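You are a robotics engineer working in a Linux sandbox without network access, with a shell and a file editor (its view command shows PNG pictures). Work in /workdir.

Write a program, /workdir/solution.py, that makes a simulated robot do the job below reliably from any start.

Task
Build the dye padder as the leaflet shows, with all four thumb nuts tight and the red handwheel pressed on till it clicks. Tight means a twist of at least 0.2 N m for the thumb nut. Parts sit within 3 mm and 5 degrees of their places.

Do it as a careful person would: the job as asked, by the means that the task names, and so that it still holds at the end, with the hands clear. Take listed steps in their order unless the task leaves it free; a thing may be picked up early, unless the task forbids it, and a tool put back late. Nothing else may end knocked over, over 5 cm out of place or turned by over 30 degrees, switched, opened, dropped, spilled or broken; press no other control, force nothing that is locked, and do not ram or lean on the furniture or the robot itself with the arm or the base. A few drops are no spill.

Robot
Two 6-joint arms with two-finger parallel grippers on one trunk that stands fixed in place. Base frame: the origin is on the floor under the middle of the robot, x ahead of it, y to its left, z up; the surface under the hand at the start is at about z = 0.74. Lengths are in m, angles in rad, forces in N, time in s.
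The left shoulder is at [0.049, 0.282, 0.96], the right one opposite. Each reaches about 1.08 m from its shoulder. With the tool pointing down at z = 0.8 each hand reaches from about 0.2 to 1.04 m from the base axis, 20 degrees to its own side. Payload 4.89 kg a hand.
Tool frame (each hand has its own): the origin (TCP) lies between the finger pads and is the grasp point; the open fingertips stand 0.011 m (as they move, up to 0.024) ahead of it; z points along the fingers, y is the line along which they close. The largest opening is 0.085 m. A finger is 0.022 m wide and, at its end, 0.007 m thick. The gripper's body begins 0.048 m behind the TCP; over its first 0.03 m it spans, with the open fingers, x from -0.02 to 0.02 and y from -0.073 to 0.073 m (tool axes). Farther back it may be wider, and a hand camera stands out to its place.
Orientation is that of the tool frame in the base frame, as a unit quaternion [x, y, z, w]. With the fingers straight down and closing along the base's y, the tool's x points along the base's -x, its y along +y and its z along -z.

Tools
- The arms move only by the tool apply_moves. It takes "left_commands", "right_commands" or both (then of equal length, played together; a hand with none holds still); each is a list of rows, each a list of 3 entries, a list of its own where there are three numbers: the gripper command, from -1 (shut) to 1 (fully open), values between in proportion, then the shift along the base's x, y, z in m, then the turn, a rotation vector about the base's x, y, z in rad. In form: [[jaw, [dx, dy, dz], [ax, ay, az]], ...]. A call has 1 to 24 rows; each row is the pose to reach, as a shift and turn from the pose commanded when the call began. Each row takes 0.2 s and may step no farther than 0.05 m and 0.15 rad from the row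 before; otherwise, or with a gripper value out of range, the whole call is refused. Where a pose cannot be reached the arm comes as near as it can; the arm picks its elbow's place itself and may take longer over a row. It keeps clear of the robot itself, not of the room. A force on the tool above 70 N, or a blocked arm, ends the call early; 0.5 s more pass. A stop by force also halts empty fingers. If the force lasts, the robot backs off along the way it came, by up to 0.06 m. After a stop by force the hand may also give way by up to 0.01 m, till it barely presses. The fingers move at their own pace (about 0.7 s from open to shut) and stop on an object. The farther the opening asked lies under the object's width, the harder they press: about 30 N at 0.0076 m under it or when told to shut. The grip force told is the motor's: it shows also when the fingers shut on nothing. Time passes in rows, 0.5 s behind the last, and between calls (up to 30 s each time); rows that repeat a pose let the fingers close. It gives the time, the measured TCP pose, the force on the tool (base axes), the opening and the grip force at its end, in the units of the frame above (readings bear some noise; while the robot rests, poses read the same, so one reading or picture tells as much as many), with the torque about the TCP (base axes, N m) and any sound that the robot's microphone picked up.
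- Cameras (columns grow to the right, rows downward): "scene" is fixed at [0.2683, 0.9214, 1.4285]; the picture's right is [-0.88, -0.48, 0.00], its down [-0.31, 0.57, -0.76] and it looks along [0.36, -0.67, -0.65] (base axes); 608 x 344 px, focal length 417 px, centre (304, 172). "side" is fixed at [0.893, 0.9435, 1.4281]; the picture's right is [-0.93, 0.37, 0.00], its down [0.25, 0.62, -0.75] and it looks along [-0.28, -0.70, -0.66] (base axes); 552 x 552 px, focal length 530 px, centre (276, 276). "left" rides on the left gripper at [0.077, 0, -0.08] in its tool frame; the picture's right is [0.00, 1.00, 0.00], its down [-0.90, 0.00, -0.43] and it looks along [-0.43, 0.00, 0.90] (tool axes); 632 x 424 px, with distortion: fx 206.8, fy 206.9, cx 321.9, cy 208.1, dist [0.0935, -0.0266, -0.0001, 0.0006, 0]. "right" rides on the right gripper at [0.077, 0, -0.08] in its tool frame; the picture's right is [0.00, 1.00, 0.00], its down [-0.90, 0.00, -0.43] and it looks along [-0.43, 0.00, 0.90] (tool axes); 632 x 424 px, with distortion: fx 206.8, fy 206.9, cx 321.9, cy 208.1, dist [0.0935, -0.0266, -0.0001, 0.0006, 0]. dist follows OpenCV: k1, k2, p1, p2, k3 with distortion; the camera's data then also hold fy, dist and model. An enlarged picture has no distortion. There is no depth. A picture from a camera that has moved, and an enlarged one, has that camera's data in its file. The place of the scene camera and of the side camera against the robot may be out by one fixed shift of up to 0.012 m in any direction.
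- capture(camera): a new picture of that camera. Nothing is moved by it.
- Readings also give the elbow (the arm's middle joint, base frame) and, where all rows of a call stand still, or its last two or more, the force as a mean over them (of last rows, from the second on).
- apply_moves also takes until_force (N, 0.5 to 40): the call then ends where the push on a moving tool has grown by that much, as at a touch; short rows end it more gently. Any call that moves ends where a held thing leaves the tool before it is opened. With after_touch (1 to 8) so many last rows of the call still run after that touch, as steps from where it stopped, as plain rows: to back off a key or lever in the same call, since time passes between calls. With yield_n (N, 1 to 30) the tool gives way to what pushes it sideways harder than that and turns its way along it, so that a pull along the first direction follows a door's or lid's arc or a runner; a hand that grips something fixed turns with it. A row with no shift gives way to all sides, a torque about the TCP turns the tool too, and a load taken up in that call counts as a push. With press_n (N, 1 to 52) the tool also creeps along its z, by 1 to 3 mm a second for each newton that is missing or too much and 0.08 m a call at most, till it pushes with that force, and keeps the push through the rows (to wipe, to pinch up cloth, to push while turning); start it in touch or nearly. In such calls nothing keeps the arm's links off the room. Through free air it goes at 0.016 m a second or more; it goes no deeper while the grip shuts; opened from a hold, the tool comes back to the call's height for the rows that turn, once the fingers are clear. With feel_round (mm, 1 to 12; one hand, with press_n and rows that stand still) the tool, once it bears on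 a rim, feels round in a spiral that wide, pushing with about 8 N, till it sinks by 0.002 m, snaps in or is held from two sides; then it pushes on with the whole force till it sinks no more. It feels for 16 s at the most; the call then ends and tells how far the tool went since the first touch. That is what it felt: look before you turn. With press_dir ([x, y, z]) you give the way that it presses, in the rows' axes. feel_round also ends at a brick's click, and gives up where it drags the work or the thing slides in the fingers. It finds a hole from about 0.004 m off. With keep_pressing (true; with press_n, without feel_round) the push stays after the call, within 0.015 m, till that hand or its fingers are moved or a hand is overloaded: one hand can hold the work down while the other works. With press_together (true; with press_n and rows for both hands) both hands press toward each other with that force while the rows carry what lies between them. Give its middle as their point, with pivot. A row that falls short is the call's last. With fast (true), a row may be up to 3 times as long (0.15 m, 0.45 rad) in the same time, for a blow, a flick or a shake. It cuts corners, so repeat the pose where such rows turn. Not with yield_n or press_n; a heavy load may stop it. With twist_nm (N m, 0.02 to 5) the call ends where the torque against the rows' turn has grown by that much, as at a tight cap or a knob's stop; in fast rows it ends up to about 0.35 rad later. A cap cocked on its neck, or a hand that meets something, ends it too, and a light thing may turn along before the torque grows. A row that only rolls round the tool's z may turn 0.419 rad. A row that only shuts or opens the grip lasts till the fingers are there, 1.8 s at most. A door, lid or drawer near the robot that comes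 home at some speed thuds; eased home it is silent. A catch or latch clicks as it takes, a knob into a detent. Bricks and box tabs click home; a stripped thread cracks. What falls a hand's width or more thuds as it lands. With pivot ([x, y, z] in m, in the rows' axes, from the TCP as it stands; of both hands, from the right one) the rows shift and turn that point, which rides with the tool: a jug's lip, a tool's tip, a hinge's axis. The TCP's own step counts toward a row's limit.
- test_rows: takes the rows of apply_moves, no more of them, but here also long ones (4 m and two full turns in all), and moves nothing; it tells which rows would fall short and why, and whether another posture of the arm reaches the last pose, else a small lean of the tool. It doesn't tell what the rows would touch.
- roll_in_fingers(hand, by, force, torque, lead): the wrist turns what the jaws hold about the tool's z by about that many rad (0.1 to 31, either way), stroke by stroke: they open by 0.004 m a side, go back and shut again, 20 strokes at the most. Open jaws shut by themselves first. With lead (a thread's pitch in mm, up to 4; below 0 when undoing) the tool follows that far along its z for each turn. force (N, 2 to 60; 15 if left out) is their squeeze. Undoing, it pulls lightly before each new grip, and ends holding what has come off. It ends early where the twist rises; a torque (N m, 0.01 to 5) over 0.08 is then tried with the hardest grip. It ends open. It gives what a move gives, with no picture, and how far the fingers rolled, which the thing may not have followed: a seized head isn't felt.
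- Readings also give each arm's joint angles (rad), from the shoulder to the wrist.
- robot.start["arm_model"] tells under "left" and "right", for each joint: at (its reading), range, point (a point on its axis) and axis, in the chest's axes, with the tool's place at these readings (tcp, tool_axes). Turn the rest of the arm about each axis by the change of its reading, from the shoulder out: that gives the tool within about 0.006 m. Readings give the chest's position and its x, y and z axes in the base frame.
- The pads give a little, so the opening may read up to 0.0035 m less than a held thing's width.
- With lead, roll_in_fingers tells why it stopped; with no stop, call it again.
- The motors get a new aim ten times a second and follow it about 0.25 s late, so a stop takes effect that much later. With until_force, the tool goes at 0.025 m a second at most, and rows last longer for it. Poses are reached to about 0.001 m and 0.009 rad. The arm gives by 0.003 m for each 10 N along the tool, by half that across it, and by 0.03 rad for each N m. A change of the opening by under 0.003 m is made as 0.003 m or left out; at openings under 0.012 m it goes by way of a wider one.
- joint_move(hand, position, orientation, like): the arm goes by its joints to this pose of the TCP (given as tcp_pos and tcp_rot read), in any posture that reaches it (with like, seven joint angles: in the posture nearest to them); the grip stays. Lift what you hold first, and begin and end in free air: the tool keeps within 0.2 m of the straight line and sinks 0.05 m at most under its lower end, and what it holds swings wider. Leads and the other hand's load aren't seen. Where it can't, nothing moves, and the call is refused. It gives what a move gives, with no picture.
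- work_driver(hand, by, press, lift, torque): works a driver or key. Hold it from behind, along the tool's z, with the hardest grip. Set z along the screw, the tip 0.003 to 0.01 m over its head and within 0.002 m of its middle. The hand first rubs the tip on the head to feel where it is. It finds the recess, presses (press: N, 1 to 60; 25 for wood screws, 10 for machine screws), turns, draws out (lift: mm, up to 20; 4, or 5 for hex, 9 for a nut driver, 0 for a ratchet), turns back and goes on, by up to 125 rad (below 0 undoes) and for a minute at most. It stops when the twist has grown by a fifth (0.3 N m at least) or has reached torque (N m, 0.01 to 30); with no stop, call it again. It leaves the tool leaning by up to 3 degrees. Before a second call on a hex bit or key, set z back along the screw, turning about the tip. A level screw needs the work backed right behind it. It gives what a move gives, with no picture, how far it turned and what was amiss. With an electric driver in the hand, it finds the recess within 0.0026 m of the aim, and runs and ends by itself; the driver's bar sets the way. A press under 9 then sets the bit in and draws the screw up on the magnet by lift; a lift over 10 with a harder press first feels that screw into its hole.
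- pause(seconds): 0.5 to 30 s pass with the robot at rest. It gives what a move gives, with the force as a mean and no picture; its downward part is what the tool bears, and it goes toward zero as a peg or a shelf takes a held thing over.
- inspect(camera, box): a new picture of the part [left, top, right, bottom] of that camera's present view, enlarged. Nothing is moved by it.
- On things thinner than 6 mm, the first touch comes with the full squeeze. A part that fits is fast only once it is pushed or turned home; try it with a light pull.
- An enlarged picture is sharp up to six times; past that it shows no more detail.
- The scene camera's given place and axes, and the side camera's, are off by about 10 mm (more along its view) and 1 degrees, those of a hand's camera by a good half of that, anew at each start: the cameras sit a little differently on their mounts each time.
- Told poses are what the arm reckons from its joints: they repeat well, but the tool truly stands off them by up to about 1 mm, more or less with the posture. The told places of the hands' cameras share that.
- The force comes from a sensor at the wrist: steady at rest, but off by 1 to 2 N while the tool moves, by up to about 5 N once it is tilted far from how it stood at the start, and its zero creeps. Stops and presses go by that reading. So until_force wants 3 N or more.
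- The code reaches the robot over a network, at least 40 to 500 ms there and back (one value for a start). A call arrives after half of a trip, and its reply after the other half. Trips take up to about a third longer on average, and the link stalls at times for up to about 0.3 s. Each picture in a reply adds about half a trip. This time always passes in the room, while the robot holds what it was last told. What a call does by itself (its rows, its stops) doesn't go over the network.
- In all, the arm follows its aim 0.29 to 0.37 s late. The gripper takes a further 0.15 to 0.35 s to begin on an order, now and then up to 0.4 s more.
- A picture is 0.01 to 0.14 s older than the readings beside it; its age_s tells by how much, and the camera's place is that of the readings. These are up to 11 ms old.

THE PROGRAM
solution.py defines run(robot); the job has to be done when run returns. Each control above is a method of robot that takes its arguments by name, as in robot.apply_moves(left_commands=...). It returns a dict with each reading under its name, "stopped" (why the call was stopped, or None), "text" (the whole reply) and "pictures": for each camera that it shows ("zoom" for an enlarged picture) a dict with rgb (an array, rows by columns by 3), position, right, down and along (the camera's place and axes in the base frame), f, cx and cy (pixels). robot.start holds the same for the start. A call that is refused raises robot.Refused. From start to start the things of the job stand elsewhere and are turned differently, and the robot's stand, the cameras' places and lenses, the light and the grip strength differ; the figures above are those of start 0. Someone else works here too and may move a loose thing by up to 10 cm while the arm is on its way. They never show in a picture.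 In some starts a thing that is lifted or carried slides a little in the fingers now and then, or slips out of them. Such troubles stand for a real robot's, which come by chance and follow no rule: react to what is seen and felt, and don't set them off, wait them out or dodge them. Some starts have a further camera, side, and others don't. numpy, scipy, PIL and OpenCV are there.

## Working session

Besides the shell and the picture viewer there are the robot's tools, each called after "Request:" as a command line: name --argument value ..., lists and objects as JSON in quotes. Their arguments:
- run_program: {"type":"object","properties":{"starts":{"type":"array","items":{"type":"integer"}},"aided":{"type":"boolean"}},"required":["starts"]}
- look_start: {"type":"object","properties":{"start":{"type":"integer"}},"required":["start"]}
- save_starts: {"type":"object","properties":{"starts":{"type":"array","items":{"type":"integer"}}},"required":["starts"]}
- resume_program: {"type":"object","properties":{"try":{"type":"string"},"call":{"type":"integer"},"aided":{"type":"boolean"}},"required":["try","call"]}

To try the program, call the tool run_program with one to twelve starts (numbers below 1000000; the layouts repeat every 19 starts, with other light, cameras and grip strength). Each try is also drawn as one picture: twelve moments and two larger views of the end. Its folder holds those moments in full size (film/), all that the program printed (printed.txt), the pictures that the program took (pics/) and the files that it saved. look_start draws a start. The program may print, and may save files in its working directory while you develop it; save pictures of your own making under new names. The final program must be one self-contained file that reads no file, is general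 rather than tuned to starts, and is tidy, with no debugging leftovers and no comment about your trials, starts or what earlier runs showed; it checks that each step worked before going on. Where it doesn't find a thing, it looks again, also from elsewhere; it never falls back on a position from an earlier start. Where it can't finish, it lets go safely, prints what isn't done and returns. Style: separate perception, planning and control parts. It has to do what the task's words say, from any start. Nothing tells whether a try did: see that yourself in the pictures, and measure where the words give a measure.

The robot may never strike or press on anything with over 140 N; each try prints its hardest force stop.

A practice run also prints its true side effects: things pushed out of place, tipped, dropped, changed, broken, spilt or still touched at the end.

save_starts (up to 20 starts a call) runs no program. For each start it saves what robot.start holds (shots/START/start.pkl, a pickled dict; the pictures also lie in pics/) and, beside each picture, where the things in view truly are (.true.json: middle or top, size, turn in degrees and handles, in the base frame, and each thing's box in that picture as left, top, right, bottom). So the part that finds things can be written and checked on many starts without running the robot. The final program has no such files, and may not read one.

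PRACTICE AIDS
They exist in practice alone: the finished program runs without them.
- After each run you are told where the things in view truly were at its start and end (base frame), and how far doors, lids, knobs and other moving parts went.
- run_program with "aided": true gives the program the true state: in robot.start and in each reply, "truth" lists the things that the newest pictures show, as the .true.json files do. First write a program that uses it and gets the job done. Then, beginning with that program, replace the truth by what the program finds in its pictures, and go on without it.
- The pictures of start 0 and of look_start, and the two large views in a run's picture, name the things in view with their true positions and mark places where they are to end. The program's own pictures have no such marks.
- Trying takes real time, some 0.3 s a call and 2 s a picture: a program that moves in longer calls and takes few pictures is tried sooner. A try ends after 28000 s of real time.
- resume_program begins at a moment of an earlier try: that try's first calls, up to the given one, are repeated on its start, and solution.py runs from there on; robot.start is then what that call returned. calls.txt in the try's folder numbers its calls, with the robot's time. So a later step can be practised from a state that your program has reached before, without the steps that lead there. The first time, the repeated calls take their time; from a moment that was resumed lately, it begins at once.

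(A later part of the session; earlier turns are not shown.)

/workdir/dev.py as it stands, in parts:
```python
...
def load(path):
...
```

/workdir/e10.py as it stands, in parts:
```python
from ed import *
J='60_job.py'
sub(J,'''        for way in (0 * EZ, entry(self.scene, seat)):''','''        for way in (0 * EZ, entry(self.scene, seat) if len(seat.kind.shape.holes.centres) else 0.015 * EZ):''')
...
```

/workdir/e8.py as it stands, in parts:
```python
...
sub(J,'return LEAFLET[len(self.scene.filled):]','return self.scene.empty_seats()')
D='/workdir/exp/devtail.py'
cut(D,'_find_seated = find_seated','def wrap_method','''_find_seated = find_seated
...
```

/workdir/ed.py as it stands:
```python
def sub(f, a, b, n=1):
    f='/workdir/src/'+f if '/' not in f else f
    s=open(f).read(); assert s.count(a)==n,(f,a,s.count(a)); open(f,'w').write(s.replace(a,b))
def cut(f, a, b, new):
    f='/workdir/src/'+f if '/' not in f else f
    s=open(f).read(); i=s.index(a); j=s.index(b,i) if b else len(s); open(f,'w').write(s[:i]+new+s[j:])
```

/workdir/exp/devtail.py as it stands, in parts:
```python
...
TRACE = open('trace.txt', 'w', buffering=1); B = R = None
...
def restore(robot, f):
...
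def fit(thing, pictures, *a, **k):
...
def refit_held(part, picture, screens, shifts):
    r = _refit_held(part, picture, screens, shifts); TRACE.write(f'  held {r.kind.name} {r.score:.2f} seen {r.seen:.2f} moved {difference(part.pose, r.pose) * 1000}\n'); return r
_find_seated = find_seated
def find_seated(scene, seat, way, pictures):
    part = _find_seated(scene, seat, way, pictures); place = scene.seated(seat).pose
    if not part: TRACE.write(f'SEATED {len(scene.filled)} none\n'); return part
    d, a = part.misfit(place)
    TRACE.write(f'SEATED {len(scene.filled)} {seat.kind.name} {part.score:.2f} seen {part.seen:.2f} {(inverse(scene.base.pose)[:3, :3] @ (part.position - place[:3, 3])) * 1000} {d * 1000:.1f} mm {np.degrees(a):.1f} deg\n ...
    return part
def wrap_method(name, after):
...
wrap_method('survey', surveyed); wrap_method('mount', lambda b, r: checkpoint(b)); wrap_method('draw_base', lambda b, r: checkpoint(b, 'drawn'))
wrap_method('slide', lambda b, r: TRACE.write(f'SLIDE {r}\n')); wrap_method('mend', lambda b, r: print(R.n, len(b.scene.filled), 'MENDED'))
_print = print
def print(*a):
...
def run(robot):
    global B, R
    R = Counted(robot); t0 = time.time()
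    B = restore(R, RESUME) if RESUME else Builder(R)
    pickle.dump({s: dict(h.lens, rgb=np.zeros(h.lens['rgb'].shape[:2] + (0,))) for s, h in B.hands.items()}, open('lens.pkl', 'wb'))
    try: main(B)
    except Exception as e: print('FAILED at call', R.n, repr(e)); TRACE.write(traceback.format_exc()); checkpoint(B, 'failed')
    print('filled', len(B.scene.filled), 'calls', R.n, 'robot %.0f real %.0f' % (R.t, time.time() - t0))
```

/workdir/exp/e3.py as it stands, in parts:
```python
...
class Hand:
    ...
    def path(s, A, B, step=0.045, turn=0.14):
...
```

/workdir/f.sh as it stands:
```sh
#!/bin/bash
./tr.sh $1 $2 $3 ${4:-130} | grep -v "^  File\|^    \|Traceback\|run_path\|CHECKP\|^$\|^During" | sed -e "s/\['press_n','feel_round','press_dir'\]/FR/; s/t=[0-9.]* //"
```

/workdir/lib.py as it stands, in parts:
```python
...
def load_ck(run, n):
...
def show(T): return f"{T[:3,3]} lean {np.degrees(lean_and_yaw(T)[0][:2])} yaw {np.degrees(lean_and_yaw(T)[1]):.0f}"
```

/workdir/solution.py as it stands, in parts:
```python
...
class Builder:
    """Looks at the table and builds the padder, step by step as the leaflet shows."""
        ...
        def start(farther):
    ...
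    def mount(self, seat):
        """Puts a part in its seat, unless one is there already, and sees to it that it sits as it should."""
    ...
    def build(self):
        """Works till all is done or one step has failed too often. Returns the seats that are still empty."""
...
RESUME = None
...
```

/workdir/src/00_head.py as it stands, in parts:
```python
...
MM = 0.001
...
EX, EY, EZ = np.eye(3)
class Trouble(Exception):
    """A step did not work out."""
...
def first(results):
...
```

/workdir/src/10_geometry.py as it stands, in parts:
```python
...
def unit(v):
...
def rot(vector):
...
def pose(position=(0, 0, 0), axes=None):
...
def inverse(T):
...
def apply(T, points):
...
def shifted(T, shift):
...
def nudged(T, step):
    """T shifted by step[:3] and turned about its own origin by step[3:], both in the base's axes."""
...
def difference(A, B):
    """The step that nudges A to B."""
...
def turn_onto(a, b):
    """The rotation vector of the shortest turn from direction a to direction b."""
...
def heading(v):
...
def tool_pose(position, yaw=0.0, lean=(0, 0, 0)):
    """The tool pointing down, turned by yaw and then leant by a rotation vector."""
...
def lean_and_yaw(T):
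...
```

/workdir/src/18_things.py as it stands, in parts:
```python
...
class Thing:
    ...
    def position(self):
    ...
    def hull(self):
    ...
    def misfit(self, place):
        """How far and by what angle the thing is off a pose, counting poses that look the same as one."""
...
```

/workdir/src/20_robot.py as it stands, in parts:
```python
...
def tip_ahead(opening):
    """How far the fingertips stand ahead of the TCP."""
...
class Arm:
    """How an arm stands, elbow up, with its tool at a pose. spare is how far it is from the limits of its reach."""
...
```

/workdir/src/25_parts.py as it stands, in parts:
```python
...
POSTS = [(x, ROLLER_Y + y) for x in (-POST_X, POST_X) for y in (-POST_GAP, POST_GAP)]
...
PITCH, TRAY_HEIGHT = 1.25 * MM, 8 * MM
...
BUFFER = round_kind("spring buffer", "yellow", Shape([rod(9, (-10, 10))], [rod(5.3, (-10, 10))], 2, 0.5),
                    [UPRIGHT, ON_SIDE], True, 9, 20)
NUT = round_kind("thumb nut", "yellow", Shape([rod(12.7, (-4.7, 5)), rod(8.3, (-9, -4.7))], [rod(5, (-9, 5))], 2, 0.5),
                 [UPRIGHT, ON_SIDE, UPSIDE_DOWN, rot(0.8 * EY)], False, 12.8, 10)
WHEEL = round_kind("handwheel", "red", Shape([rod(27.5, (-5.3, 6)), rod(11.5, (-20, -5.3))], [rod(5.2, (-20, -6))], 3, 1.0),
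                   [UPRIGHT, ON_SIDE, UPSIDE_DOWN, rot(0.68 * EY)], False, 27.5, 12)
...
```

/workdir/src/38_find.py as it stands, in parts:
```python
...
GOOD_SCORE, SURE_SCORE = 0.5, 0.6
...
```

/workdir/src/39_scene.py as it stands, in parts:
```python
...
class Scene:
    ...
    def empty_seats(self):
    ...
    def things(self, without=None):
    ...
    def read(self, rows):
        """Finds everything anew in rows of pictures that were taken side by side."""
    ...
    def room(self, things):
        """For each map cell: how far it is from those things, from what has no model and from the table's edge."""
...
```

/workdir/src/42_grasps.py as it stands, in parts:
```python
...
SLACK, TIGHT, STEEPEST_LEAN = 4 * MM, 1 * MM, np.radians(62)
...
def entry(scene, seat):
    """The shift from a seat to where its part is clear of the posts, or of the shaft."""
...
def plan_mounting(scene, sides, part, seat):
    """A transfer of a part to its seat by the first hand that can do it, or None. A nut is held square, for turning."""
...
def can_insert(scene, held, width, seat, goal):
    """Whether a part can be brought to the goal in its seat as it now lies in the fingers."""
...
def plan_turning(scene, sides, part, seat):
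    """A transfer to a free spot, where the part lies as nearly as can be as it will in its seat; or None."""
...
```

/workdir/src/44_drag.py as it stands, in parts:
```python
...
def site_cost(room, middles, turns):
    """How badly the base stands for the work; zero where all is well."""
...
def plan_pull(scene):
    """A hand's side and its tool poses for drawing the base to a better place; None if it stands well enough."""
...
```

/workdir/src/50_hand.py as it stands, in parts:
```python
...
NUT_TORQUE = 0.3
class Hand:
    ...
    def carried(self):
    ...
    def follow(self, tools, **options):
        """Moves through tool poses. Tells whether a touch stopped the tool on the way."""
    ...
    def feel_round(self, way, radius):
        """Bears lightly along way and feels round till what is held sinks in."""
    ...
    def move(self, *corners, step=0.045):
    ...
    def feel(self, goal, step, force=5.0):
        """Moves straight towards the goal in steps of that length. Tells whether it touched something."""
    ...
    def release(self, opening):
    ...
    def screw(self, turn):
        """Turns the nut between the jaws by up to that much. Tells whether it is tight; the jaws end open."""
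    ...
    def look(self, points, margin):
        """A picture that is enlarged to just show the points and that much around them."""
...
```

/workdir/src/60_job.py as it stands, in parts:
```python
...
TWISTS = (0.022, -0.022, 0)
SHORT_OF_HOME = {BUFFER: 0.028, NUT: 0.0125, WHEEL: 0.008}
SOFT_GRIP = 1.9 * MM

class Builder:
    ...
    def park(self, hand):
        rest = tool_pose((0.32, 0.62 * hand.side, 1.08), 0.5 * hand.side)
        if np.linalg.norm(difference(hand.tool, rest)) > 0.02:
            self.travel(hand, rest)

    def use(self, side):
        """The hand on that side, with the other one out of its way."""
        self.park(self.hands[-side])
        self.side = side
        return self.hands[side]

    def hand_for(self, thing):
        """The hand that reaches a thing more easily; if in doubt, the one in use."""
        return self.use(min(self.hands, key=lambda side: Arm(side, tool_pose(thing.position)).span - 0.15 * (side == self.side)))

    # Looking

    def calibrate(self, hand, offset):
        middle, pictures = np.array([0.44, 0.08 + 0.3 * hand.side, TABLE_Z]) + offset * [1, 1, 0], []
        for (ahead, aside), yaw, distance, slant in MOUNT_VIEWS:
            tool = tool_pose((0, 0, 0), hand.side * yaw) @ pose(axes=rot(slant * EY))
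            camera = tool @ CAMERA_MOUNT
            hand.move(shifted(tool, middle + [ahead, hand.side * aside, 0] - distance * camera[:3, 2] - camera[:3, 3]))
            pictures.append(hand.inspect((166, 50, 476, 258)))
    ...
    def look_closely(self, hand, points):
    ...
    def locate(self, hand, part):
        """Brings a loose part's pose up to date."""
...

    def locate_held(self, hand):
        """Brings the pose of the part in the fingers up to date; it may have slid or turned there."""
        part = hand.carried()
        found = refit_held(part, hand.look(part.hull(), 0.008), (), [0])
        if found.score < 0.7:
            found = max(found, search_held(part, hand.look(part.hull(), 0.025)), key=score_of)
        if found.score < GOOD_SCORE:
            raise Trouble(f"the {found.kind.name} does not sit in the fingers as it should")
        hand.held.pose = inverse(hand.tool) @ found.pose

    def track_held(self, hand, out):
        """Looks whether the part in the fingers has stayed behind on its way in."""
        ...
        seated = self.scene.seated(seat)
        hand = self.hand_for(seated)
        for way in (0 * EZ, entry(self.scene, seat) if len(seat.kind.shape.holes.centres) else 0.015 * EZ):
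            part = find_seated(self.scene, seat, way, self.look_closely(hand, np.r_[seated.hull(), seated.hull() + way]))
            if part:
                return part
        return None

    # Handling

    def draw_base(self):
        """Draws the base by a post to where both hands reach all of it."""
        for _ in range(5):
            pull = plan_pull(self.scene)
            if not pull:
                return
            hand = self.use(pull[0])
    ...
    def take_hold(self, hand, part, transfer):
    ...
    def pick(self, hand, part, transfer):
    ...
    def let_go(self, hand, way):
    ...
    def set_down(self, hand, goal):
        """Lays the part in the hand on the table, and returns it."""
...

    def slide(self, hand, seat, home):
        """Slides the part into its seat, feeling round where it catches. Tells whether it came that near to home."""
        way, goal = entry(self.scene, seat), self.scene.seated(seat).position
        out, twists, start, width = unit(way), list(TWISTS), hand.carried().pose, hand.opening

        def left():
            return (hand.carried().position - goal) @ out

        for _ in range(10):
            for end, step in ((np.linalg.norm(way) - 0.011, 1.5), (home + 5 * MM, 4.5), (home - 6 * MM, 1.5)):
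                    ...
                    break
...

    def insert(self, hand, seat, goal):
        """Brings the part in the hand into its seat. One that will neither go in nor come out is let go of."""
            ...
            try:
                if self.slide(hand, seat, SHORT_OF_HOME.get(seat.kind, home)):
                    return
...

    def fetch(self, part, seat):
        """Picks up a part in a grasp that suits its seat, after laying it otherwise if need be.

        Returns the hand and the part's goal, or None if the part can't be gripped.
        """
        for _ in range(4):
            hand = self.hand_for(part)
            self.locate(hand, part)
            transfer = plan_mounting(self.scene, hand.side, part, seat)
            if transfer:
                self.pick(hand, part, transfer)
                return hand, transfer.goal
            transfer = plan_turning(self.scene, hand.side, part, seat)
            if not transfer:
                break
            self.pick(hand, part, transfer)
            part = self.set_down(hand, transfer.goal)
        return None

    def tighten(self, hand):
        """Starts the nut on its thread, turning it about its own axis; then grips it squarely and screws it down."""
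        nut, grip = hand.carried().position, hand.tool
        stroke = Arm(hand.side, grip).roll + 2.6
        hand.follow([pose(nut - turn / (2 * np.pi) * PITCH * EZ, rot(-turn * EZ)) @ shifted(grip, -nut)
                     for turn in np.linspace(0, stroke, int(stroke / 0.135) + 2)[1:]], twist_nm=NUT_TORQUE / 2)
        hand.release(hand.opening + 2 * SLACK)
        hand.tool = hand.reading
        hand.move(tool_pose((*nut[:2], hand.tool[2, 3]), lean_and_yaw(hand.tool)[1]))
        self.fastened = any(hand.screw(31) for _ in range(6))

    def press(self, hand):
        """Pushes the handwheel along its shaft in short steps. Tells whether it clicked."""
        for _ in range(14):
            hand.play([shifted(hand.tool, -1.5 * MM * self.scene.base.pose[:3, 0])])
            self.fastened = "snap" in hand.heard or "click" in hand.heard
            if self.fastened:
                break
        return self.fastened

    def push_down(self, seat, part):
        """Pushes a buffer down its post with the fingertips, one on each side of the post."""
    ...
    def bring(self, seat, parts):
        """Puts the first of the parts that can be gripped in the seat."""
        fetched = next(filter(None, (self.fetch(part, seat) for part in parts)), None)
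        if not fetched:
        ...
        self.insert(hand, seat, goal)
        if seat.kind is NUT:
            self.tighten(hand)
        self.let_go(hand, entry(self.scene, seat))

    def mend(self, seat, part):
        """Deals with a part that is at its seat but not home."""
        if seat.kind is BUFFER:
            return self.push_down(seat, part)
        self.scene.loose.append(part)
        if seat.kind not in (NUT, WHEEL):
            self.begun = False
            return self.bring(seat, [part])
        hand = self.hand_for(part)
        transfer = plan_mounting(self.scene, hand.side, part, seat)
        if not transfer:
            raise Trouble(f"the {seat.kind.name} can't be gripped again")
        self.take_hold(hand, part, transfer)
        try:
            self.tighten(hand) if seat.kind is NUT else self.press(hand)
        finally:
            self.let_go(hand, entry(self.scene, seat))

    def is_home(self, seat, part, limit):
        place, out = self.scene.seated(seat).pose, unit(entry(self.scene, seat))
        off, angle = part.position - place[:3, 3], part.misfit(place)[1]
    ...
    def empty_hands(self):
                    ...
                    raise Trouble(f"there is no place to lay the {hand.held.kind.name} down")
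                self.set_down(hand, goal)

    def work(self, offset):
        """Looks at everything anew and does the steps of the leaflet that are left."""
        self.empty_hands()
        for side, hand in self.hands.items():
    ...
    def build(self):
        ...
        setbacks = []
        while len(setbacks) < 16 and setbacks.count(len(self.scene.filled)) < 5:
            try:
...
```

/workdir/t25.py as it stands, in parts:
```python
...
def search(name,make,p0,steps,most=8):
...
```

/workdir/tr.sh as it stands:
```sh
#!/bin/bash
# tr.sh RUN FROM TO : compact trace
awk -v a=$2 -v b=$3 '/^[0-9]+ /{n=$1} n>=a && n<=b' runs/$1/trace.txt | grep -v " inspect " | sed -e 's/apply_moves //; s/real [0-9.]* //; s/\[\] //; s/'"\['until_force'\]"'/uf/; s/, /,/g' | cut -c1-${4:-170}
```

```bash
cd /workdir && cat > e13.py <<'E'
from ed import *
J='60_job.py'
sub(J,'rest = tool_pose((0.32, 0.62 * hand.side, 1.08), 0.5 * hand.side)','rest = tool_pose((0.31, 0.68 * hand.side, 1.1), 0.6 * hand.side)')
cut(J,'    def hand_for','    # Looking','''    def hand_for(self, thing):
        """The hand that reaches a thing more easily; if in doubt, the one in use."""
        def ease(side):
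            return min(Arm(side, tool_pose(thing.position)).spare, 0.13) + 0.02 * (side == self.side)

        return self.use(max(self.hands, key=ease))

''')
cut(J,'    def locate_held','    # Handling','''    def track_held(self, hand, screens=(), shifts=(0,)):
        """Brings the pose of the part in the fingers up to date, as it may have slid or turned. Returns the fit."""
        picture = hand.look(hand.carried().hull(), 0.012)
        found = refit_held(hand.carried(), picture, screens, shifts)
        if found.score < 0.7 and found.seen > 0.3:
            picture = hand.look(hand.carried().hull(), 0.025)
            far = search_held(hand.carried(), picture, screens)
            found = far if far.score > found.score + 0.05 else found
        if found.score > (SURE_SCORE if screens else GOOD_SCORE):
            hand.held.pose = inverse(hand.tool) @ found.pose
        return found

    def locate_held(self, hand):
        if self.track_held(hand).score < GOOD_SCORE:
            raise Trouble(f"the {hand.held.kind.name} does not sit in the fingers as it should")

    def examine(self, seat):
        """The part that is in a seat or on its way there; None if there is none."""
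        seated, shape = self.scene.seated(seat), seat.kind.shape
        hand = self.hand_for(seated)
        farthest = (entry(self.scene, seat), 6 * MM / shape.radius) if len(shape.holes.centres) else (0.015 * EZ, 0)
        for way, tilt in ((0 * EZ, 0), farthest):
            pictures = self.look_closely(hand, np.r_[seated.hull(), seated.hull() + way])
            part = find_seated(self.scene, seat, way, pictures, tilt)
            if part:
                return part
        return None

''')
cut(J,'    def slide','    def insert','''    def straighten(self, hand, seat, goal):
        """Turns a part that has tipped in the fingers back about its leading end. Tells whether there was need."""
        part, out = hand.carried(), unit(entry(self.scene, seat))
        turn = turn_onto(part.pose[:3, :3] @ goal[:3, :3].T @ out, out)
        if np.linalg.norm(turn) < 0.1:
            return False
        if not can_insert(self.scene, hand.held, hand.opening, seat, goal):
            raise Trouble(f"the {seat.kind.name} has turned in the fingers")
        end = part.position + out * ((part.hull() - part.position) @ out).min()
        hand.move(pose(end, rot(turn)) @ shifted(hand.tool, -end))
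        return True

    def slide(self, hand, seat, goal, home):
        """Slides the part into its seat, feeling round where it catches. Tells whether it came that near to home."""
        way = entry(self.scene, seat)
        out, twists, width = unit(way), list(TWISTS), hand.opening

        def left():
            return (hand.carried().pose - goal)[:3, 3] @ out

        for _ in range(10):
            for end, step in ((np.linalg.norm(way) - 0.011, 1.5), (home + 5 * MM, 4.5), (home - 6 * MM, 1.5)):
                if end < left() and hand.feel(shifted(hand.tool, (end - left()) * out), step * MM, 6):
                    break
            if abs(hand.opening - width) > 5 * MM:
                raise Trouble(f"the {seat.kind.name} has turned in the fingers")
            if left() < home + 0.012 or seat.kind is BUFFER:
                self.track_held(hand, self.scene.things(), np.outer(range(-4, 13, 4), MM * out))
                if self.straighten(hand, seat, goal):
                    continue
            if left() < home:
                return seat.kind is not WHEEL or self.press(hand)
            before, caught = left(), hand.tool
            hand.feel_round(-out, 2.5 * MM)
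            if left() > before - 2 * MM and left() > home:
                if not twists:
                    break
                hand.move(shifted(caught, 2 * MM * out))
                hand.move(nudged(goal, np.r_[left() * out, twists.pop(0) * out]) @ inverse(hand.held.pose))
        return False

''')
sub(J,'if self.slide(hand, seat, SHORT_OF_HOME.get(seat.kind, home)):','if self.slide(hand, seat, self.scene.base.pose @ goal, SHORT_OF_HOME.get(seat.kind, home)):')
cut(J,'    def fetch','    def press','''    def fetch(self, part, seat):
        """Picks up a part in a grasp that suits its seat, after laying it otherwise if need be.

        Returns the hand and the part's goal, or None if the part can't be gripped.
        """
        hand = self.hand_for(part)
        for _ in range(7):
            self.locate(hand, part)
            sides = (hand.side, -hand.side)
            mounting = plan_mounting(self.scene, sides, part, seat)
            transfer = mounting or plan_turning(self.scene, sides, part, seat)
            if not transfer:
                break
            if transfer.side != hand.side:
                hand = self.use(transfer.side)
                continue
            self.pick(hand, part, transfer)
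            if mounting:
                return hand, transfer.goal
            part = self.set_down(hand, transfer.goal)
        return None

    def tighten(self, hand):
        """Starts the nut on its thread, turning it about its own axis; then grips it squarely and screws it down."""
        nut, grip = hand.carried().position, hand.tool
        stroke = Arm(hand.side, grip).roll + 2.6
        turns = np.linspace(0, stroke, int(stroke / 0.135) + 2)[1:]
        with contextlib.suppress(OutOfReach):
            hand.follow([pose(nut - turn / (2 * np.pi) * PITCH * EZ, rot(-turn * EZ)) @ shifted(grip, -nut)
                         for turn in turns], twist_nm=NUT_TORQUE / 2)
        height = hand.carried().position[2] + tip_ahead(hand.opening) - NUT_BITE
        hand.release(hand.opening + 2 * SLACK)
        hand.tool = hand.reading
        hand.move(tool_pose((*nut[:2], height), lean_and_yaw(hand.tool)[1]))
        self.fastened = any(hand.screw(31) for _ in range(6))

''')
sub(J,'SOFT_GRIP = 1.9 * MM','SOFT_GRIP, NUT_BITE = 1.9 * MM, 5.5 * MM')
sub(J,'''        fetched = next(filter(None, (self.fetch(part, seat) for part in parts)), None)''','''        fetched = first(self.fetch(part, seat) for part in parts)''')
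sub(J,'''        if seat.kind is NUT:
            self.tighten(hand)
        self.let_go(hand, entry(self.scene, seat))
''','''        try:
            if seat.kind is NUT:
                self.tighten(hand)
        finally:
            self.let_go(hand, entry(self.scene, seat))
''')
cut(J,'    def mend','    def is_home','''    def mend(self, seat, part):
        """Deals with a part that is at its seat but not home."""
        straight = part.misfit(self.scene.seated(seat).pose)[1] < 0.15
        if seat.kind is BUFFER and straight:
            return self.push_down(seat, part)
        self.scene.loose.append(part)
        if seat.kind not in (NUT, WHEEL) or not straight:
            return self.bring(seat, [part])
        side = self.hand_for(part).side
        transfer = plan_mounting(self.scene, (side, -side), part, seat)
        if not transfer:
            raise Trouble(f"the {seat.kind.name} can't be gripped again")
        hand = self.use(transfer.side)
        self.take_hold(hand, part, transfer)
        try:
            self.tighten(hand) if seat.kind is NUT else self.press(hand)
        finally:
            self.let_go(hand, entry(self.scene, seat))

''')
sub(J,'''                self.set_down(hand, goal)

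    def work''','''                self.set_down(hand, goal)
            elif hand.grips:
                self.let_go(hand, 0.04 * EZ)

    def work''')
sub(J,'while len(setbacks) < 16 and setbacks.count(len(self.scene.filled)) < 5:','while len(setbacks) < 24 and setbacks.count(len(self.scene.filled)) < 7:')
E
python e13.py && python - <<'E'
import re
s=open('/workdir/exp/devtail.py').read()
s=s.replace("def find_seated(scene, seat, way, pictures):\n    part = _find_seated(scene, seat, way, pictures)","def find_seated(scene, seat, way, pictures, tilt):\n    part = _find_seated(scene, seat, way, pictures, tilt)")
s=s.replace("wrap_method('slide',","wrap_method('straighten', lambda b, r: r and print(R.n, len(b.scene.filled), 'STRAIGHTENED')); wrap_method('slide',")
s=s.replace("_find_seated = find_seated","""_search_held = search_held
def search_held(part, picture, screens):
    r = _search_held(part, picture, screens); TRACE.write(f'  search {r.kind.name} {r.score:.2f} seen {r.seen:.2f} moved {difference(part.pose, r.pose) * 1000}\\n'); return r
_find_seated = find_seated""")
open('/workdir/exp/devtail.py','w').write(s)
E
cat > t54.py <<'E'
from lib import *
run='022_start205'; n=[int(l.split()[1]) for l in open(f'runs/{run}/trace.txt') if l.startswith('CHECKPOINT') and 'trouble' in l][-1]
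sc,h=load_ck(run,n); seat=sc.empty_seats()[0]; part=[t for t in sc.loose if t.kind is NUT and t.position[2]>0.8][0]; print(n,part.position,part.pose[:3,2])
for side in (1,-1):
    t=plan_mounting(sc,[side],part,seat); print(side,Arm(side,tool_pose(part.position)).spare,t and (show(t.pick),t.grasp.tool[:3,3]))
E
python t54.py
```

```text
1024 [0.35 0.32 0.88] [0.01 0.01 1.  ]
1 0.024504551327315383 None
-1 -0.009035280444994215 None
```

```bash
cd /workdir && cat > t55.py <<'E'
from lib import *
import os,re
best={}
for d in sorted(glob.glob('runs/0*_start*')):
    if not os.path.exists(d+'/trace.txt'): continue
    m=re.search(r'CHECKPOINT (\d+) surveyed filled 0',open(d+'/trace.txt').read())
    if m and int(m.group(1))<130: best[int(d.split('start')[1])%19]=(d[5:],int(m.group(1)))
if len(sys.argv)==1: print(best); sys.exit()
for lay in range(int(sys.argv[1]),19,2):
    if lay not in best: print(lay,'-'); continue
    sc,_=load_ck(*best[lay]); s=f'{lay} {sc.base.position[:2]} '
    for k in range(5):
        pull=plan_pull(sc)
        if not pull: break
        side,tools=pull; sc.base.pose=tools[-1]@inverse(inverse(sc.base.pose)@tools[0]); s+=f'>{sc.base.position[:2]}'
    b=sc.base.pose; room=sc.room(sc.things(sc.base)); s+=' yaw %.0f cost %.2f '%(np.degrees(heading(b[:3,0])),site_cost(room,np.array(b[:2,3]@[1,1j]),np.array(b[:2,0]@[1,1j])))
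    posts=apply(b,[[x*MM,y*MM,0.16] for x,y in POSTS])
    s+=' spare '+' '.join('%.0f/%.0f'%tuple(Arm(side,tool_pose(p)).spare*1000 for side in (1,-1)) for p in posts)
    print(s,flush=True)
E
python t55.py; export OMP_NUM_THREADS=1; (python t55.py 0 > v/o1.txt & python t55.py 1 > v/o2.txt; wait); cat v/o1.txt v/o2.txt | sort -n
```

```text
{0: ('022_start190', 114), 10: ('022_start200', 114), 18: ('021_start113', 114), 2: ('022_start192', 114), 3: ('022_start193', 114), 5: ('013_start5', 114), 6: ('021_start101', 114), 7: ('022_start197', 114), 8: ('021_start103', 114), 9: ('021_start104', 114), 11: ('022_start201', 114), 12: ('021_start107', 114), 14: ('021_start109', 114), 16: ('022_start206', 114), 17: ('022_start207', 114), 1: ('022_start191', 114), 4: ('022_start194', 114), 13: ('022_start203', 114), 15: ('022_start205', 114)}
0 [0.59 0.24] >[0.43 0.18] yaw 48 cost 0.00  spare 120/120 105/82 120/110 120/100
1 [0.63 0.24] >[0.44 0.22]>[0.43 0.19] yaw -155 cost 0.00  spare 120/105 120/120 93/73 120/108
2 [0.59 0.29] >[0.42 0.2 ] yaw -150 cost 0.00  spare 120/104 120/120 96/75 120/110
3 [0.61 0.27] >[0.45 0.16] yaw 29 cost 0.00  spare 120/120 108/92 120/120 120/102
4 [0.81 0.3 ] >[0.51 0.23]>[0.52 0.09] yaw -92 cost 0.00  spare 120/120 120/117 120/120 120/120
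5 [0.72 0.34] >[0.43 0.18] yaw -141 cost 0.00  spare 120/107 120/120 120/96 120/120
6 [0.71 0.26] >[0.45 0.17] yaw 15 cost 0.00  spare 120/107 87/68 120/120 120/99
7 [0.59 0.26] >[0.42 0.18] yaw 51 cost 0.00  spare 120/111 99/67 120/118 114/101
8 [0.64 0.26] >[0.53 0.09] yaw -116 cost 0.00  spare 120/120 120/110 120/120 120/120
9 [0.75 0.17] >[0.52 0.12] yaw -158 cost 0.00  spare 120/103 120/120 120/120 120/120
10 [0.63 0.25] >[0.49 0.23] yaw 156 cost 0.03  spare 120/95 120/120 96/80 99/88
11 [0.7  0.28] >[0.51 0.21]>[0.52 0.19] yaw 148 cost 0.08  spare 120/116 120/120 120/120 120/120
12 [0.71 0.29] >[0.47 0.26]>[0.45 0.16] yaw -114 cost 0.05  spare 120/115 120/105 120/120 120/120
13 [0.57 0.31] >[0.38 0.2 ]>[0.38 0.11] yaw 75 cost 0.15  spare 120/107 113/53 120/120 84/66
14 [0.61 0.29] >[0.48 0.29]>[0.44 0.21] yaw -166 cost 0.26  spare 120/91 120/120 85/67 120/110
15 [0.52 0.28] >[0.42 0.2 ] yaw -148 cost 0.01  spare 120/97 120/120 96/76 120/115
16 [0.53 0.14]  yaw 132 cost 0.05  spare 120/120 120/120 120/120 120/120
17 [0.64 0.17] >[0.55 0.08] yaw -128 cost 0.00  spare 120/113 120/107 120/120 120/120
18 [0.61 0.19] >[0.48 0.16] yaw -162 cost 0.00  spare 120/102 120/120 120/120 120/120
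```

```bash
cd /workdir && cat > build.py <<'E'
import glob, sys
s=''.join(open(f).read() for f in sorted(glob.glob('/workdir/src/[0-9]*.py')))
if len(sys.argv)>1:
    a=sys.argv[2:]
    s+=open('/workdir/exp/devtail.py').read()+'RESUME = %r\n'%['/workdir/runs/%s/ck%s.pkl'%(r,n) for r,n in zip(a[::2],a[1::2])]+open('/workdir/exp/%s.py'%sys.argv[1]).read()
open('/workdir/solution.py','w').write(s); compile(s,'solution.py','exec')
E
python - <<'E'
s=open('/workdir/exp/devtail.py').read()
s=s.replace("B = restore(R, RESUME) if RESUME else Builder(R)","B = restore(R, min(RESUME, key=lambda f: sum(np.linalg.norm(v['reading'][:3, 3] - robot.start[v['name'] + '_tcp_pos']) for v in pickle.load(open(f, 'rb'))['hands'].values()))) if RESUME else Builder(R)")
open('/workdir/exp/devtail.py','w').write(s)
E
grep "CHECKPOINT" runs/022_start200/trace.txt | tail -n +13 | head -8; grep CHECKPOINT runs/022_start194/trace.txt | tail -12 | head -6
cat > exp/m2.py <<'E'
def main(b):
    try:
        for seat in b.scene.empty_seats()[:N_SEATS]: b.mount(seat)
    except b.mishaps as e:
        print('Setback', e); b.build()
N_SEATS = 2
E
python build.py m2 022_start200 664 022_start194 901
```

```text
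CHECKPOINT 564  filled 11
CHECKPOINT 595  filled 12
CHECKPOINT 624  filled 13
CHECKPOINT 664 trouble filled 13
CHECKPOINT 743 surveyed filled 13
CHECKPOINT 743 drawn filled 13
CHECKPOINT 756 trouble filled 13
CHECKPOINT 835 surveyed filled 13
CHECKPOINT 988 surveyed filled 17
CHECKPOINT 988 drawn filled 17
CHECKPOINT 994 trouble filled 17
CHECKPOINT 1074 surveyed filled 17
CHECKPOINT 1074 drawn filled 17
CHECKPOINT 1080 trouble filled 17
```

Request:
resume_program --try "022_start200" --call 664

```text
start 200: the program ran to its end; ended at 1686 s after 101 calls; force stops 0; side effects: none; picture: runs/024_start200/film.png
truly, at the start (base frame, m): padder base middle [0.628, 0.253, 0.81], turned 85.0 degrees; dye trough middle [0.872, 0.663, 0.76], turned 126.0 degrees; dip bar middle [0.8, 0.459, 0.754], turned 88.0 degrees; bottom bearing block middle [0.819, 0.099, 0.75], turned -127.0 degrees; bottom bearing block middle [0.801, -0.017, 0.766], turned 125.0 degrees; double bearing block middle [0.775, -0.221, 0.767], turned 21.0 degrees; double bearing block middle [0.818, -0.095, 0.768], turned -90.0 degrees; cap bearing block middle [0.868, -0.154, 0.756], turned -93.0 degrees; cap bearing block middle [0.855, -0.219, 0.755], turned 133.0 degrees; black roller middle [0.696, 0.542, 0.77], turned 178.0 degrees; orange roller middle [0.629, 0.555, 0.77], turned 178.0 degrees; spring buffer middle [0.675, -0.006, 0.758], turned -92.0 degrees; spring buffer middle [0.584, 0.089, 0.749], turned 36.0 degrees; spring buffer middle [0.709, 0.005, 0.758], turned 8.0 degrees; spring buffer middle [0.867, -0.01, 0.758], turned 65.0 degrees; thumb nut middle [0.589, 0.013, 0.748], turned -14.0 degrees
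truly, at the end (base frame, m): padder base middle [0.472, 0.227, 0.81], turned 155.0 degrees; dye trough middle [0.474, 0.233, 0.764], turned 155.0 degrees; dip bar middle [0.487, 0.261, 0.768], turned 65.0 degrees; bottom bearing block middle [0.387, 0.248, 0.77], turned -25.0 degrees; bottom bearing block middle [0.541, 0.175, 0.77], turned 154.0 degrees; double bearing block middle [0.541, 0.175, 0.808], turned 155.0 degrees; double bearing block middle [0.387, 0.248, 0.808], turned -25.0 degrees; cap bearing block middle [0.387, 0.248, 0.837], turned -25.0 degrees; cap bearing block middle [0.541, 0.175, 0.837], turned 155.0 degrees; black roller middle [0.454, 0.216, 0.788], turned 65.0 degrees; orange roller middle [0.466, 0.211, 0.828], turned 65.0 degrees; spring buffer middle [0.529, 0.149, 0.856], turned -80.0 degrees; spring buffer middle [0.376, 0.222, 0.856], turned 76.0 degrees; spring buffer middle [0.399, 0.272, 0.856], turned 32.0 degrees; spring buffer middle [0.553, 0.201, 0.856], turned 78.0 degrees; thumb nut middle [0.589, 0.013, 0.748], turned -14.0 degrees
719 13 STRAIGHTENED
722 13 MENDED
filled 15 calls 765 robot 1686 real 902
```

Request:
resume_program --try "022_start194" --call 901

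```text
start 194: the program ran to its end; ended at 3353 s after 682 calls; force stops 0; side effects: none; picture: runs/025_start194/film.png
truly, at the start (base frame, m): padder base middle [0.812, 0.305, 0.81], turned -98.0 degrees; dye trough middle [0.899, 0.677, 0.76], turned -58.0 degrees; dip bar middle [0.846, 0.503, 0.754], turned 96.0 degrees; bottom bearing block middle [0.884, 0.129, 0.766], turned 21.0 degrees; bottom bearing block middle [0.876, 0.065, 0.766], turned -89.0 degrees; double bearing block middle [0.877, 0.015, 0.768], turned -89.0 degrees; double bearing block middle [0.878, -0.035, 0.768], turned -89.0 degrees; cap bearing block middle [0.88, -0.085, 0.757], turned -89.0 degrees; cap bearing block middle [0.881, -0.135, 0.757], turned -89.0 degrees; black roller middle [0.732, 0.571, 0.77], turned -174.0 degrees; orange roller middle [0.664, 0.575, 0.77], turned -174.0 degrees; spring buffer middle [0.752, 0.034, 0.758], turned -149.0 degrees; spring buffer middle [0.642, 0.125, 0.75], turned 171.0 degrees; spring buffer middle [0.667, 0.001, 0.758], turned 94.0 degrees; spring buffer middle [0.828, 0.099, 0.758], turned -149.0 degrees; thumb nut middle [0.804, 0.019, 0.755], turned -71.0 degrees
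truly, at the end (base frame, m): padder base middle [0.522, 0.105, 0.81], turned -103.0 degrees; dye trough middle [0.516, 0.106, 0.764], turned -103.0 degrees; dip bar middle [0.487, 0.113, 0.768], turned -13.0 degrees; bottom bearing block middle [0.558, 0.184, 0.77], turned 77.0 degrees; bottom bearing block middle [0.52, 0.018, 0.77], turned -103.0 degrees; double bearing block middle [0.519, 0.018, 0.808], turned -103.0 degrees; double bearing block middle [0.558, 0.184, 0.808], turned -103.0 degrees; cap bearing block middle [0.52, 0.018, 0.837], turned -103.0 degrees; cap bearing block middle [0.557, 0.184, 0.837], turned 76.0 degrees; black roller middle [0.537, 0.091, 0.788], turned 167.0 degrees; orange roller middle [0.538, 0.101, 0.828], turned -13.0 degrees; spring buffer middle [0.585, 0.178, 0.856], turned -124.0 degrees; spring buffer middle [0.547, 0.012, 0.856], turned 152.0 degrees; spring buffer middle [0.531, 0.19, 0.856], turned 114.0 degrees; spring buffer middle [0.493, 0.024, 0.856], turned -160.0 degrees; thumb nut middle [0.585, 0.178, 0.873], turned -90.0 degrees
908 17 Setback no thumb nut is to be had
1066 17 Setback: the thumb nut can't be gripped again.
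1152 17 Setback: the thumb nut can't be gripped again.
1238 17 Setback: the thumb nut can't be gripped again.
1324 17 Setback: the thumb nut can't be gripped again.
1410 17 Setback: the thumb nut can't be gripped again.
1496 17 Setback: the thumb nut can't be gripped again.
1582 17 Setback: the thumb nut can't be gripped again.
filled 17 calls 1583 robot 3353 real 3429
```

```bash
cd /workdir; ./f.sh 024_start200 664 730 150 | sed -e 's/ M\[[^]]*\]//' | grep -v "refit_base" | grep -v "^[0-9]* \(left\|right\) [34] " | cut -c1-130; echo; ./f.sh 025_start194 901 908; ./f.sh 025_start194 985 1067 150 | sed -e 's/ M\[[^]]*\]//' | grep -v "refit_base" | grep -v "^[0-9]* \(left\|right\) [34] " | cut -c1-130
```

```text
666 left 5 F[-0.6,-0.2,-0.4] w0.0853 g0.1 p[0.4493,0.2755,0.9205]  
SEATED 13 none
672 left 5 F[-0.2,0.0,-0.5] w0.0853 g0.1 p[0.4494,0.2806,0.9544]  
SEATED 13 spring buffer 0.86 seen 1.00 [-1.3 -4.2 29.9] 30.2 mm 29.1 deg
678 left 5 F[-0.2,0.0,-0.9] w0.0853 g0.0 p[0.4512,0.2784,0.9501]  
  refind spring buffer 0.87 seen 1.00 moved [-0.1  0.   0.2  0.4 -1.   0.3]
  refind spring buffer 0.34 seen 1.00 moved [   1.5   -0.4   -4.6  167.1 -202.8  -20.8]
  refind spring buffer 0.88 seen 1.00 moved [ 0.   0.  -0.  -1.4  2.1 -0.4]
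684 left 1 F[-0.2,0.2,-1.0] w0.026 g0.0 p[0.4273,0.1488,0.9494]  
685 left 7 F[-0.8,-0.7,-0.3] w0.026 g0.0 p[0.3953,0.2453,0.9349]  
686 left 14 uf F[-0.8,-0.3,-0.5] w0.026 g0.1 p[0.3831,0.2313,0.8993]  
687 left 1 F[-1.4,0.3,-0.3] w0.018 g5.5 p[0.383,0.2314,0.8993]  
688 left 2 F[-1.4,0.3,0.1] w0.018 g5.3 p[0.383,0.2314,0.8994]  
689 left 6 F[-0.6,-0.3,-0.8] w0.018 g5.8 p[0.3831,0.2313,0.9393]  
690 left 10 F[0.0,0.1,-0.6] w0.018 g5.5 p[0.4355,0.0001,0.806]  
  held spring buffer 0.84 seen 0.65 moved [ 0.1 -0.2 -0.1 13.2 19.5 -0.1]
692 left 2 F[-0.4,0.1,-0.7] w0.018 g5.4 p[0.4346,0.0011,0.8061]  
693 left 9 uf F[-0.2,0.0,-0.9] w0.018 g5.5 p[0.4348,0.0007,0.7722]  
694 left 6 uf F[-0.3,-0.4,-0.9] w0.018 g5.4 p[0.4349,0.0007,0.7669]  TOUCH
695 left 1 F[-0.2,-0.4,-0.7] w0.0255 g0.1 p[0.4349,0.0006,0.767]  
697 left 1 F[0.0,-0.3,-0.9] w0.0848 g0.1 p[0.4349,0.0009,0.8073]  
  refind spring buffer 0.91 seen 1.00 moved [-0.3  0.   0.6 -7.6 -2.1 -0. ]
  refind spring buffer 0.92 seen 1.00 moved [ 0.   0.   0.  -0.3  2.5 -0. ]
704 left 1 F[-0.5,0.0,-0.8] w0.0265 g0.0 p[0.4497,-0.0892,0.8158]  
706 left 14 uf F[0.0,0.1,-0.6] w0.0265 g0.1 p[0.4356,0.0011,0.7711]  
707 left 1 F[-0.2,0.0,-0.9] w0.0185 g0.0 p[0.4356,0.001,0.7712] {'stopped': 'stopped in row 1 (left hand): the held thing l
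708 left 1 F[-0.2,0.0,-0.8] w0.0173 g4.3 p[0.4356,0.001,0.7712]  
709 left 2 F[-0.5,0.1,-0.8] w0.0173 g4.7 p[0.4356,0.001,0.7712]  
710 left 6 F[-0.5,-0.1,-1.2] w0.0173 g4.9 p[0.4354,0.0007,0.811]  
711 left 13 F[-0.3,-0.5,-1.0] w0.0173 g4.7 p[0.3748,0.2213,0.9263]  
  held spring buffer 0.77 seen 0.61 moved [-0.  -0.2  0.  -0.2 -1.5 -0. ]
714 left 2 F[-0.3,0.2,-0.8] w0.0173 g4.1 p[0.3759,0.222,0.92]  
715 left 2 F[-0.5,0.3,-0.5] w0.0173 g4.9 p[0.3758,0.2219,0.9166]  
716 left 8 uf F[-0.4,0.5,-0.5] w0.0175 g5.3 p[0.3761,0.2217,0.9052]  
717 left 6 uf F[-0.6,0.0,-0.7] w0.0175 g6.1 p[0.3758,0.2219,0.8976]  
  held spring buffer 0.86 seen 0.65 moved [  0.5  -0.   -0.3  31.9 105.2   0.2]
719 left 2 F[-0.1,-1.2,-1.5] w0.0175 g5.2 p[0.3722,0.2233,0.8976]  
719 13 STRAIGHTENED
  held spring buffer 0.85 seen 0.65 moved [ 0.  -0.   0.   0.4 -0.2  0. ]
SLIDE True
721 left 1 F[-0.4,-0.2,-0.8] w0.0253 g0.1 p[0.3723,0.2233,0.8977]  
722 13 MENDED
723 left 1 F[-0.2,0.0,-1.2] w0.0853 g0.1 p[0.3723,0.2234,0.9387]  
SEATED 13 spring buffer 0.90 seen 0.84 [-0.3 -0.   1.7] 1.8 mm 0.6 deg
730 left 14 F[0.0,-0.6,-1.0] w0.0853 g0.0 p[0.3103,0.6811,1.0994]  

902 left 3 F[-0.4,0.3,-0.4] M[0.03,-0.12,-0.02] w0.0333 g0.1 p[0.3094,0.6815,1.0994]  
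903 right 10 F[-0.4,-1.8,1.6] M[0.26,-0.05,0.01] w0.0851 g0.1 p[0.481,-0.0431,0.8151]  
905 right 3 F[-0.5,-1.3,1.1] M[0.2,-0.05,0.01] w0.0851 g0.0 p[0.4906,-0.1297,0.8124]  
907 right 3 F[-0.9,-1.8,0.9] M[0.26,-0.12,0.01] w0.0851 g0.1 p[0.5782,-0.1331,0.814]  
  refind thumb nut 0.80 seen 1.00 moved [ 0.   0.1 -1.3  0.4 -7.5  0.2]
  refind thumb nut 0.82 seen 1.00 moved [ 0.   0.  -0.  -0.1  0.1 -0. ]
Setback no thumb nut is to be had
FOUND base 0.53 (521 104 740); handwheel 0.83 (740 -123 766); thumb nut 0.66 (487 -134 744)
990 right 19 F[-0.1,-2.0,1.5] w0.0851 g0.1 p[0.4618,-0.0628,0.8306]  
  refind thumb nut 0.83 seen 1.00 moved [  0.7   0.2   0.2 -12.9 -33.3   0.7]
  refind thumb nut 0.83 seen 1.00 moved [ 0.1  0.  -0.   1.1 -2.9  0. ]
996 right 1 F[-0.5,-2.0,1.4] w0.0333 g0.0 p[0.5598,-0.1524,0.8305]  
997 right 20 F[-2.1,-3.3,1.8] w0.0333 g0.0 p[0.528,-0.1006,0.7837]  
998 right 14 uf F[-1.7,-3.2,1.7] w0.0333 g0.0 p[0.5005,-0.1227,0.7647]  
999 right 1 F[-2.1,-3.6,2.5] w0.0253 g35.7 p[0.5006,-0.1226,0.7648]  
1000 right 2 F[-1.9,-3.5,2.4] w0.0253 g35.9 p[0.5006,-0.1226,0.7648]  
1001 right 6 F[-2.2,-3.6,0.9] w0.0253 g36.5 p[0.5007,-0.1226,0.8047]  
1002 right 23 F[-0.6,-2.0,0.2] w0.0253 g36.0 p[0.5059,-0.144,0.81]  
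  held thumb nut 0.79 seen 0.89 moved [-0.4  0.1 -0.1 13.3 22.8  0.4]
1004 right 2 F[-0.5,-1.9,-0.2] w0.0253 g35.6 p[0.5064,-0.1447,0.8109]  
1005 right 9 uf F[-0.8,-1.9,0.4] w0.0253 g36.0 p[0.5063,-0.1448,0.7762]  
1006 right 6 uf F[-0.2,-2.0,1.9] w0.0253 g35.6 p[0.5063,-0.1445,0.7701]  TOUCH
1007 right 1 F[-0.5,-2.4,0.8] w0.0333 g0.0 p[0.5062,-0.1446,0.7701]  
1009 right 1 F[-0.8,-1.8,0.3] w0.0851 g0.2 p[0.5063,-0.1446,0.81]  
1010 right 18 F[-0.2,-2.3,0.8] w0.0851 g0.0 p[0.485,-0.0449,0.8203]  
  refind thumb nut 0.80 seen 1.00 moved [ 0.7  1.8 -0.8 -4.8 -8.4  6.2]
  refind thumb nut 0.53 seen 1.00 moved [  1.1   1.5  -0.7 -49.4 -86.9 -40.6]
  refind thumb nut 0.81 seen 1.00 moved [ 0.   0.  -0.  -1.3 -2.4 -2.9]
1016 right 1 F[-0.5,-2.4,1.0] w0.0333 g0.1 p[0.5807,-0.1342,0.8196]  
1017 right 17 F[-0.4,-2.8,2.4] w0.0333 g0.0 p[0.4507,-0.1103,0.7985]  
1018 right 14 uf F[-0.9,-3.3,2.4] w0.0333 g0.0 p[0.4755,-0.1238,0.7704]  
1019 right 1 F[-1.3,-3.3,4.3] w0.0253 g35.7 p[0.4753,-0.1238,0.7709]  
1020 right 2 F[-1.0,-3.6,4.3] w0.0253 g35.7 p[0.4753,-0.1238,0.7709]  
1021 right 6 F[-0.8,-3.6,1.3] w0.0253 g35.9 p[0.4757,-0.1246,0.8106]  
1022 right 19 F[-2.1,-2.9,0.4] w0.0253 g36.3 p[0.5041,-0.1266,0.8073]  
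  held thumb nut 0.85 seen 0.87 moved [ -0.5  -0.6   0.   10.3 -16.4   0. ]
1024 right 2 F[-1.7,-3.3,0.7] w0.0253 g35.7 p[0.5047,-0.1251,0.8056]  
1025 right 9 uf F[-1.3,-3.2,1.0] w0.0253 g35.8 p[0.505,-0.125,0.7716]  
1026 right 6 uf F[-1.7,-3.6,2.2] w0.0253 g36.4 p[0.5054,-0.1251,0.7674]  TOUCH
1027 right 1 F[-1.5,-3.5,1.2] w0.0329 g0.1 p[0.5054,-0.1251,0.7674]  
1029 right 1 F[-1.7,-3.4,0.6] w0.0851 g0.1 p[0.5049,-0.1252,0.8071]  
1030 right 10 F[-0.3,-2.9,0.9] w0.0851 g0.1 p[0.4837,-0.0441,0.8149]  
  refind thumb nut 0.84 seen 1.00 moved [-0.3  0.7 -0.8 10.9 -1.2 -0. ]
  refind thumb nut 0.85 seen 1.00 moved [ 0.   0.  -0.   2.7 -7.8 -0.1]
1036 right 1 F[-0.9,-2.0,0.5] w0.0333 g0.0 p[0.5808,-0.1342,0.8141]  
1037 right 5 F[0.1,-2.3,0.9] w0.0333 g0.1 p[0.4878,-0.1355,0.809]  
1038 right 14 uf F[-0.5,-2.4,1.4] w0.0333 g0.1 p[0.4887,-0.1349,0.7685]  
1039 right 1 F[-0.7,-2.4,1.2] w0.026 g36.1 p[0.4887,-0.1349,0.7685]  
1040 right 2 F[-0.2,-2.5,1.1] w0.026 g35.7 p[0.4887,-0.1349,0.7685]  
1041 right 6 F[0.0,-2.4,0.2] w0.026 g35.7 p[0.4884,-0.1351,0.809]  
1042 right 11 F[-0.7,-2.6,0.5] w0.026 g36.2 p[0.5452,0.0102,0.9241]  
  held thumb nut 0.84 seen 0.90 moved [  0.1   0.1  -0.3 -17.2  34.   -0.1]
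1045 right 2 F[-0.3,-2.4,0.6] w0.026 g35.8 p[0.5454,0.0116,0.9193]  
1046 right 2 F[-0.3,-2.5,0.2] w0.026 g35.9 p[0.5459,0.013,0.9142]  
1047 right 8 uf F[-0.3,-2.8,0.4] w0.026 g35.6 p[0.5459,0.0121,0.9066]  TOUCH
  held thumb nut 0.82 seen 0.90 moved [-0.   0.  -0.  -1.3  0.7  0. ]
SLIDE True
1049 right 19 ['twist_nm'] F[-0.1,-2.7,0.9] w0.026 g35.5 p[0.5475,0.0137,0.9071]  
1050 right 1 F[-0.4,-2.5,0.8] w0.034 g0.0 p[0.5475,0.0137,0.9071]  
1051 right 2 F[-0.4,-2.3,0.7] w0.034 g0.0 p[0.5463,0.0128,0.906]  
1052 roll_in_fingers right 0 ['hand','by','torque','lead'] F[-0.4,-2.4,0.8] w0.0388 g0.0 p[0.547,0.0121,0.9036] {'fingers 
1053 roll_in_fingers right 0 ['hand','by','torque','lead'] F[0.1,-2.3,1.0] w0.0388 g0.1 p[0.5475,0.0121,0.9022] {'fingers r
1054 roll_in_fingers right 0 ['hand','by','torque','lead'] F[0.1,-2.3,1.4] w0.0 g29.4 p[0.5478,0.0116,0.9051] {'stopped': '
1055 roll_in_fingers right 0 ['hand','by','torque','lead'] F[0.3,-2.2,1.4] w0.0 g29.3 p[0.5478,0.0116,0.9051] {'stopped': '
1056 roll_in_fingers right 0 ['hand','by','torque','lead'] F[0.1,-2.5,1.4] w0.0 g29.2 p[0.5478,0.0116,0.9051] {'stopped': '
1057 roll_in_fingers right 0 ['hand','by','torque','lead'] F[0.2,-2.3,1.4] w0.0 g28.4 p[0.5478,0.0116,0.9051] {'stopped': '
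1058 right 1 F[-0.3,-2.1,2.5] w0.0141 g0.1 p[0.5478,0.0116,0.9056]  
1059 right 2 F[0.0,-2.1,1.0] w0.0141 g0.0 p[0.5477,0.0113,0.9244]  
1060 right 1 F[-0.2,-1.8,1.2] w0.0851 g0.1 p[0.5475,0.0116,0.9253]  
1061 right 6 F[0.0,-2.5,1.3] w0.0851 g0.0 p[0.5673,0.1011,0.9405]  
SEATED 17 thumb nut 0.83 seen 1.00 [1.4 0.9 0.4] 1.7 mm 1.4 deg
Setback: the thumb nut can't be gripped again.
1067 right 18 F[-0.2,-1.5,1.3] w0.0851 g0.0 p[0.3095,-0.6794,1.101]  
```

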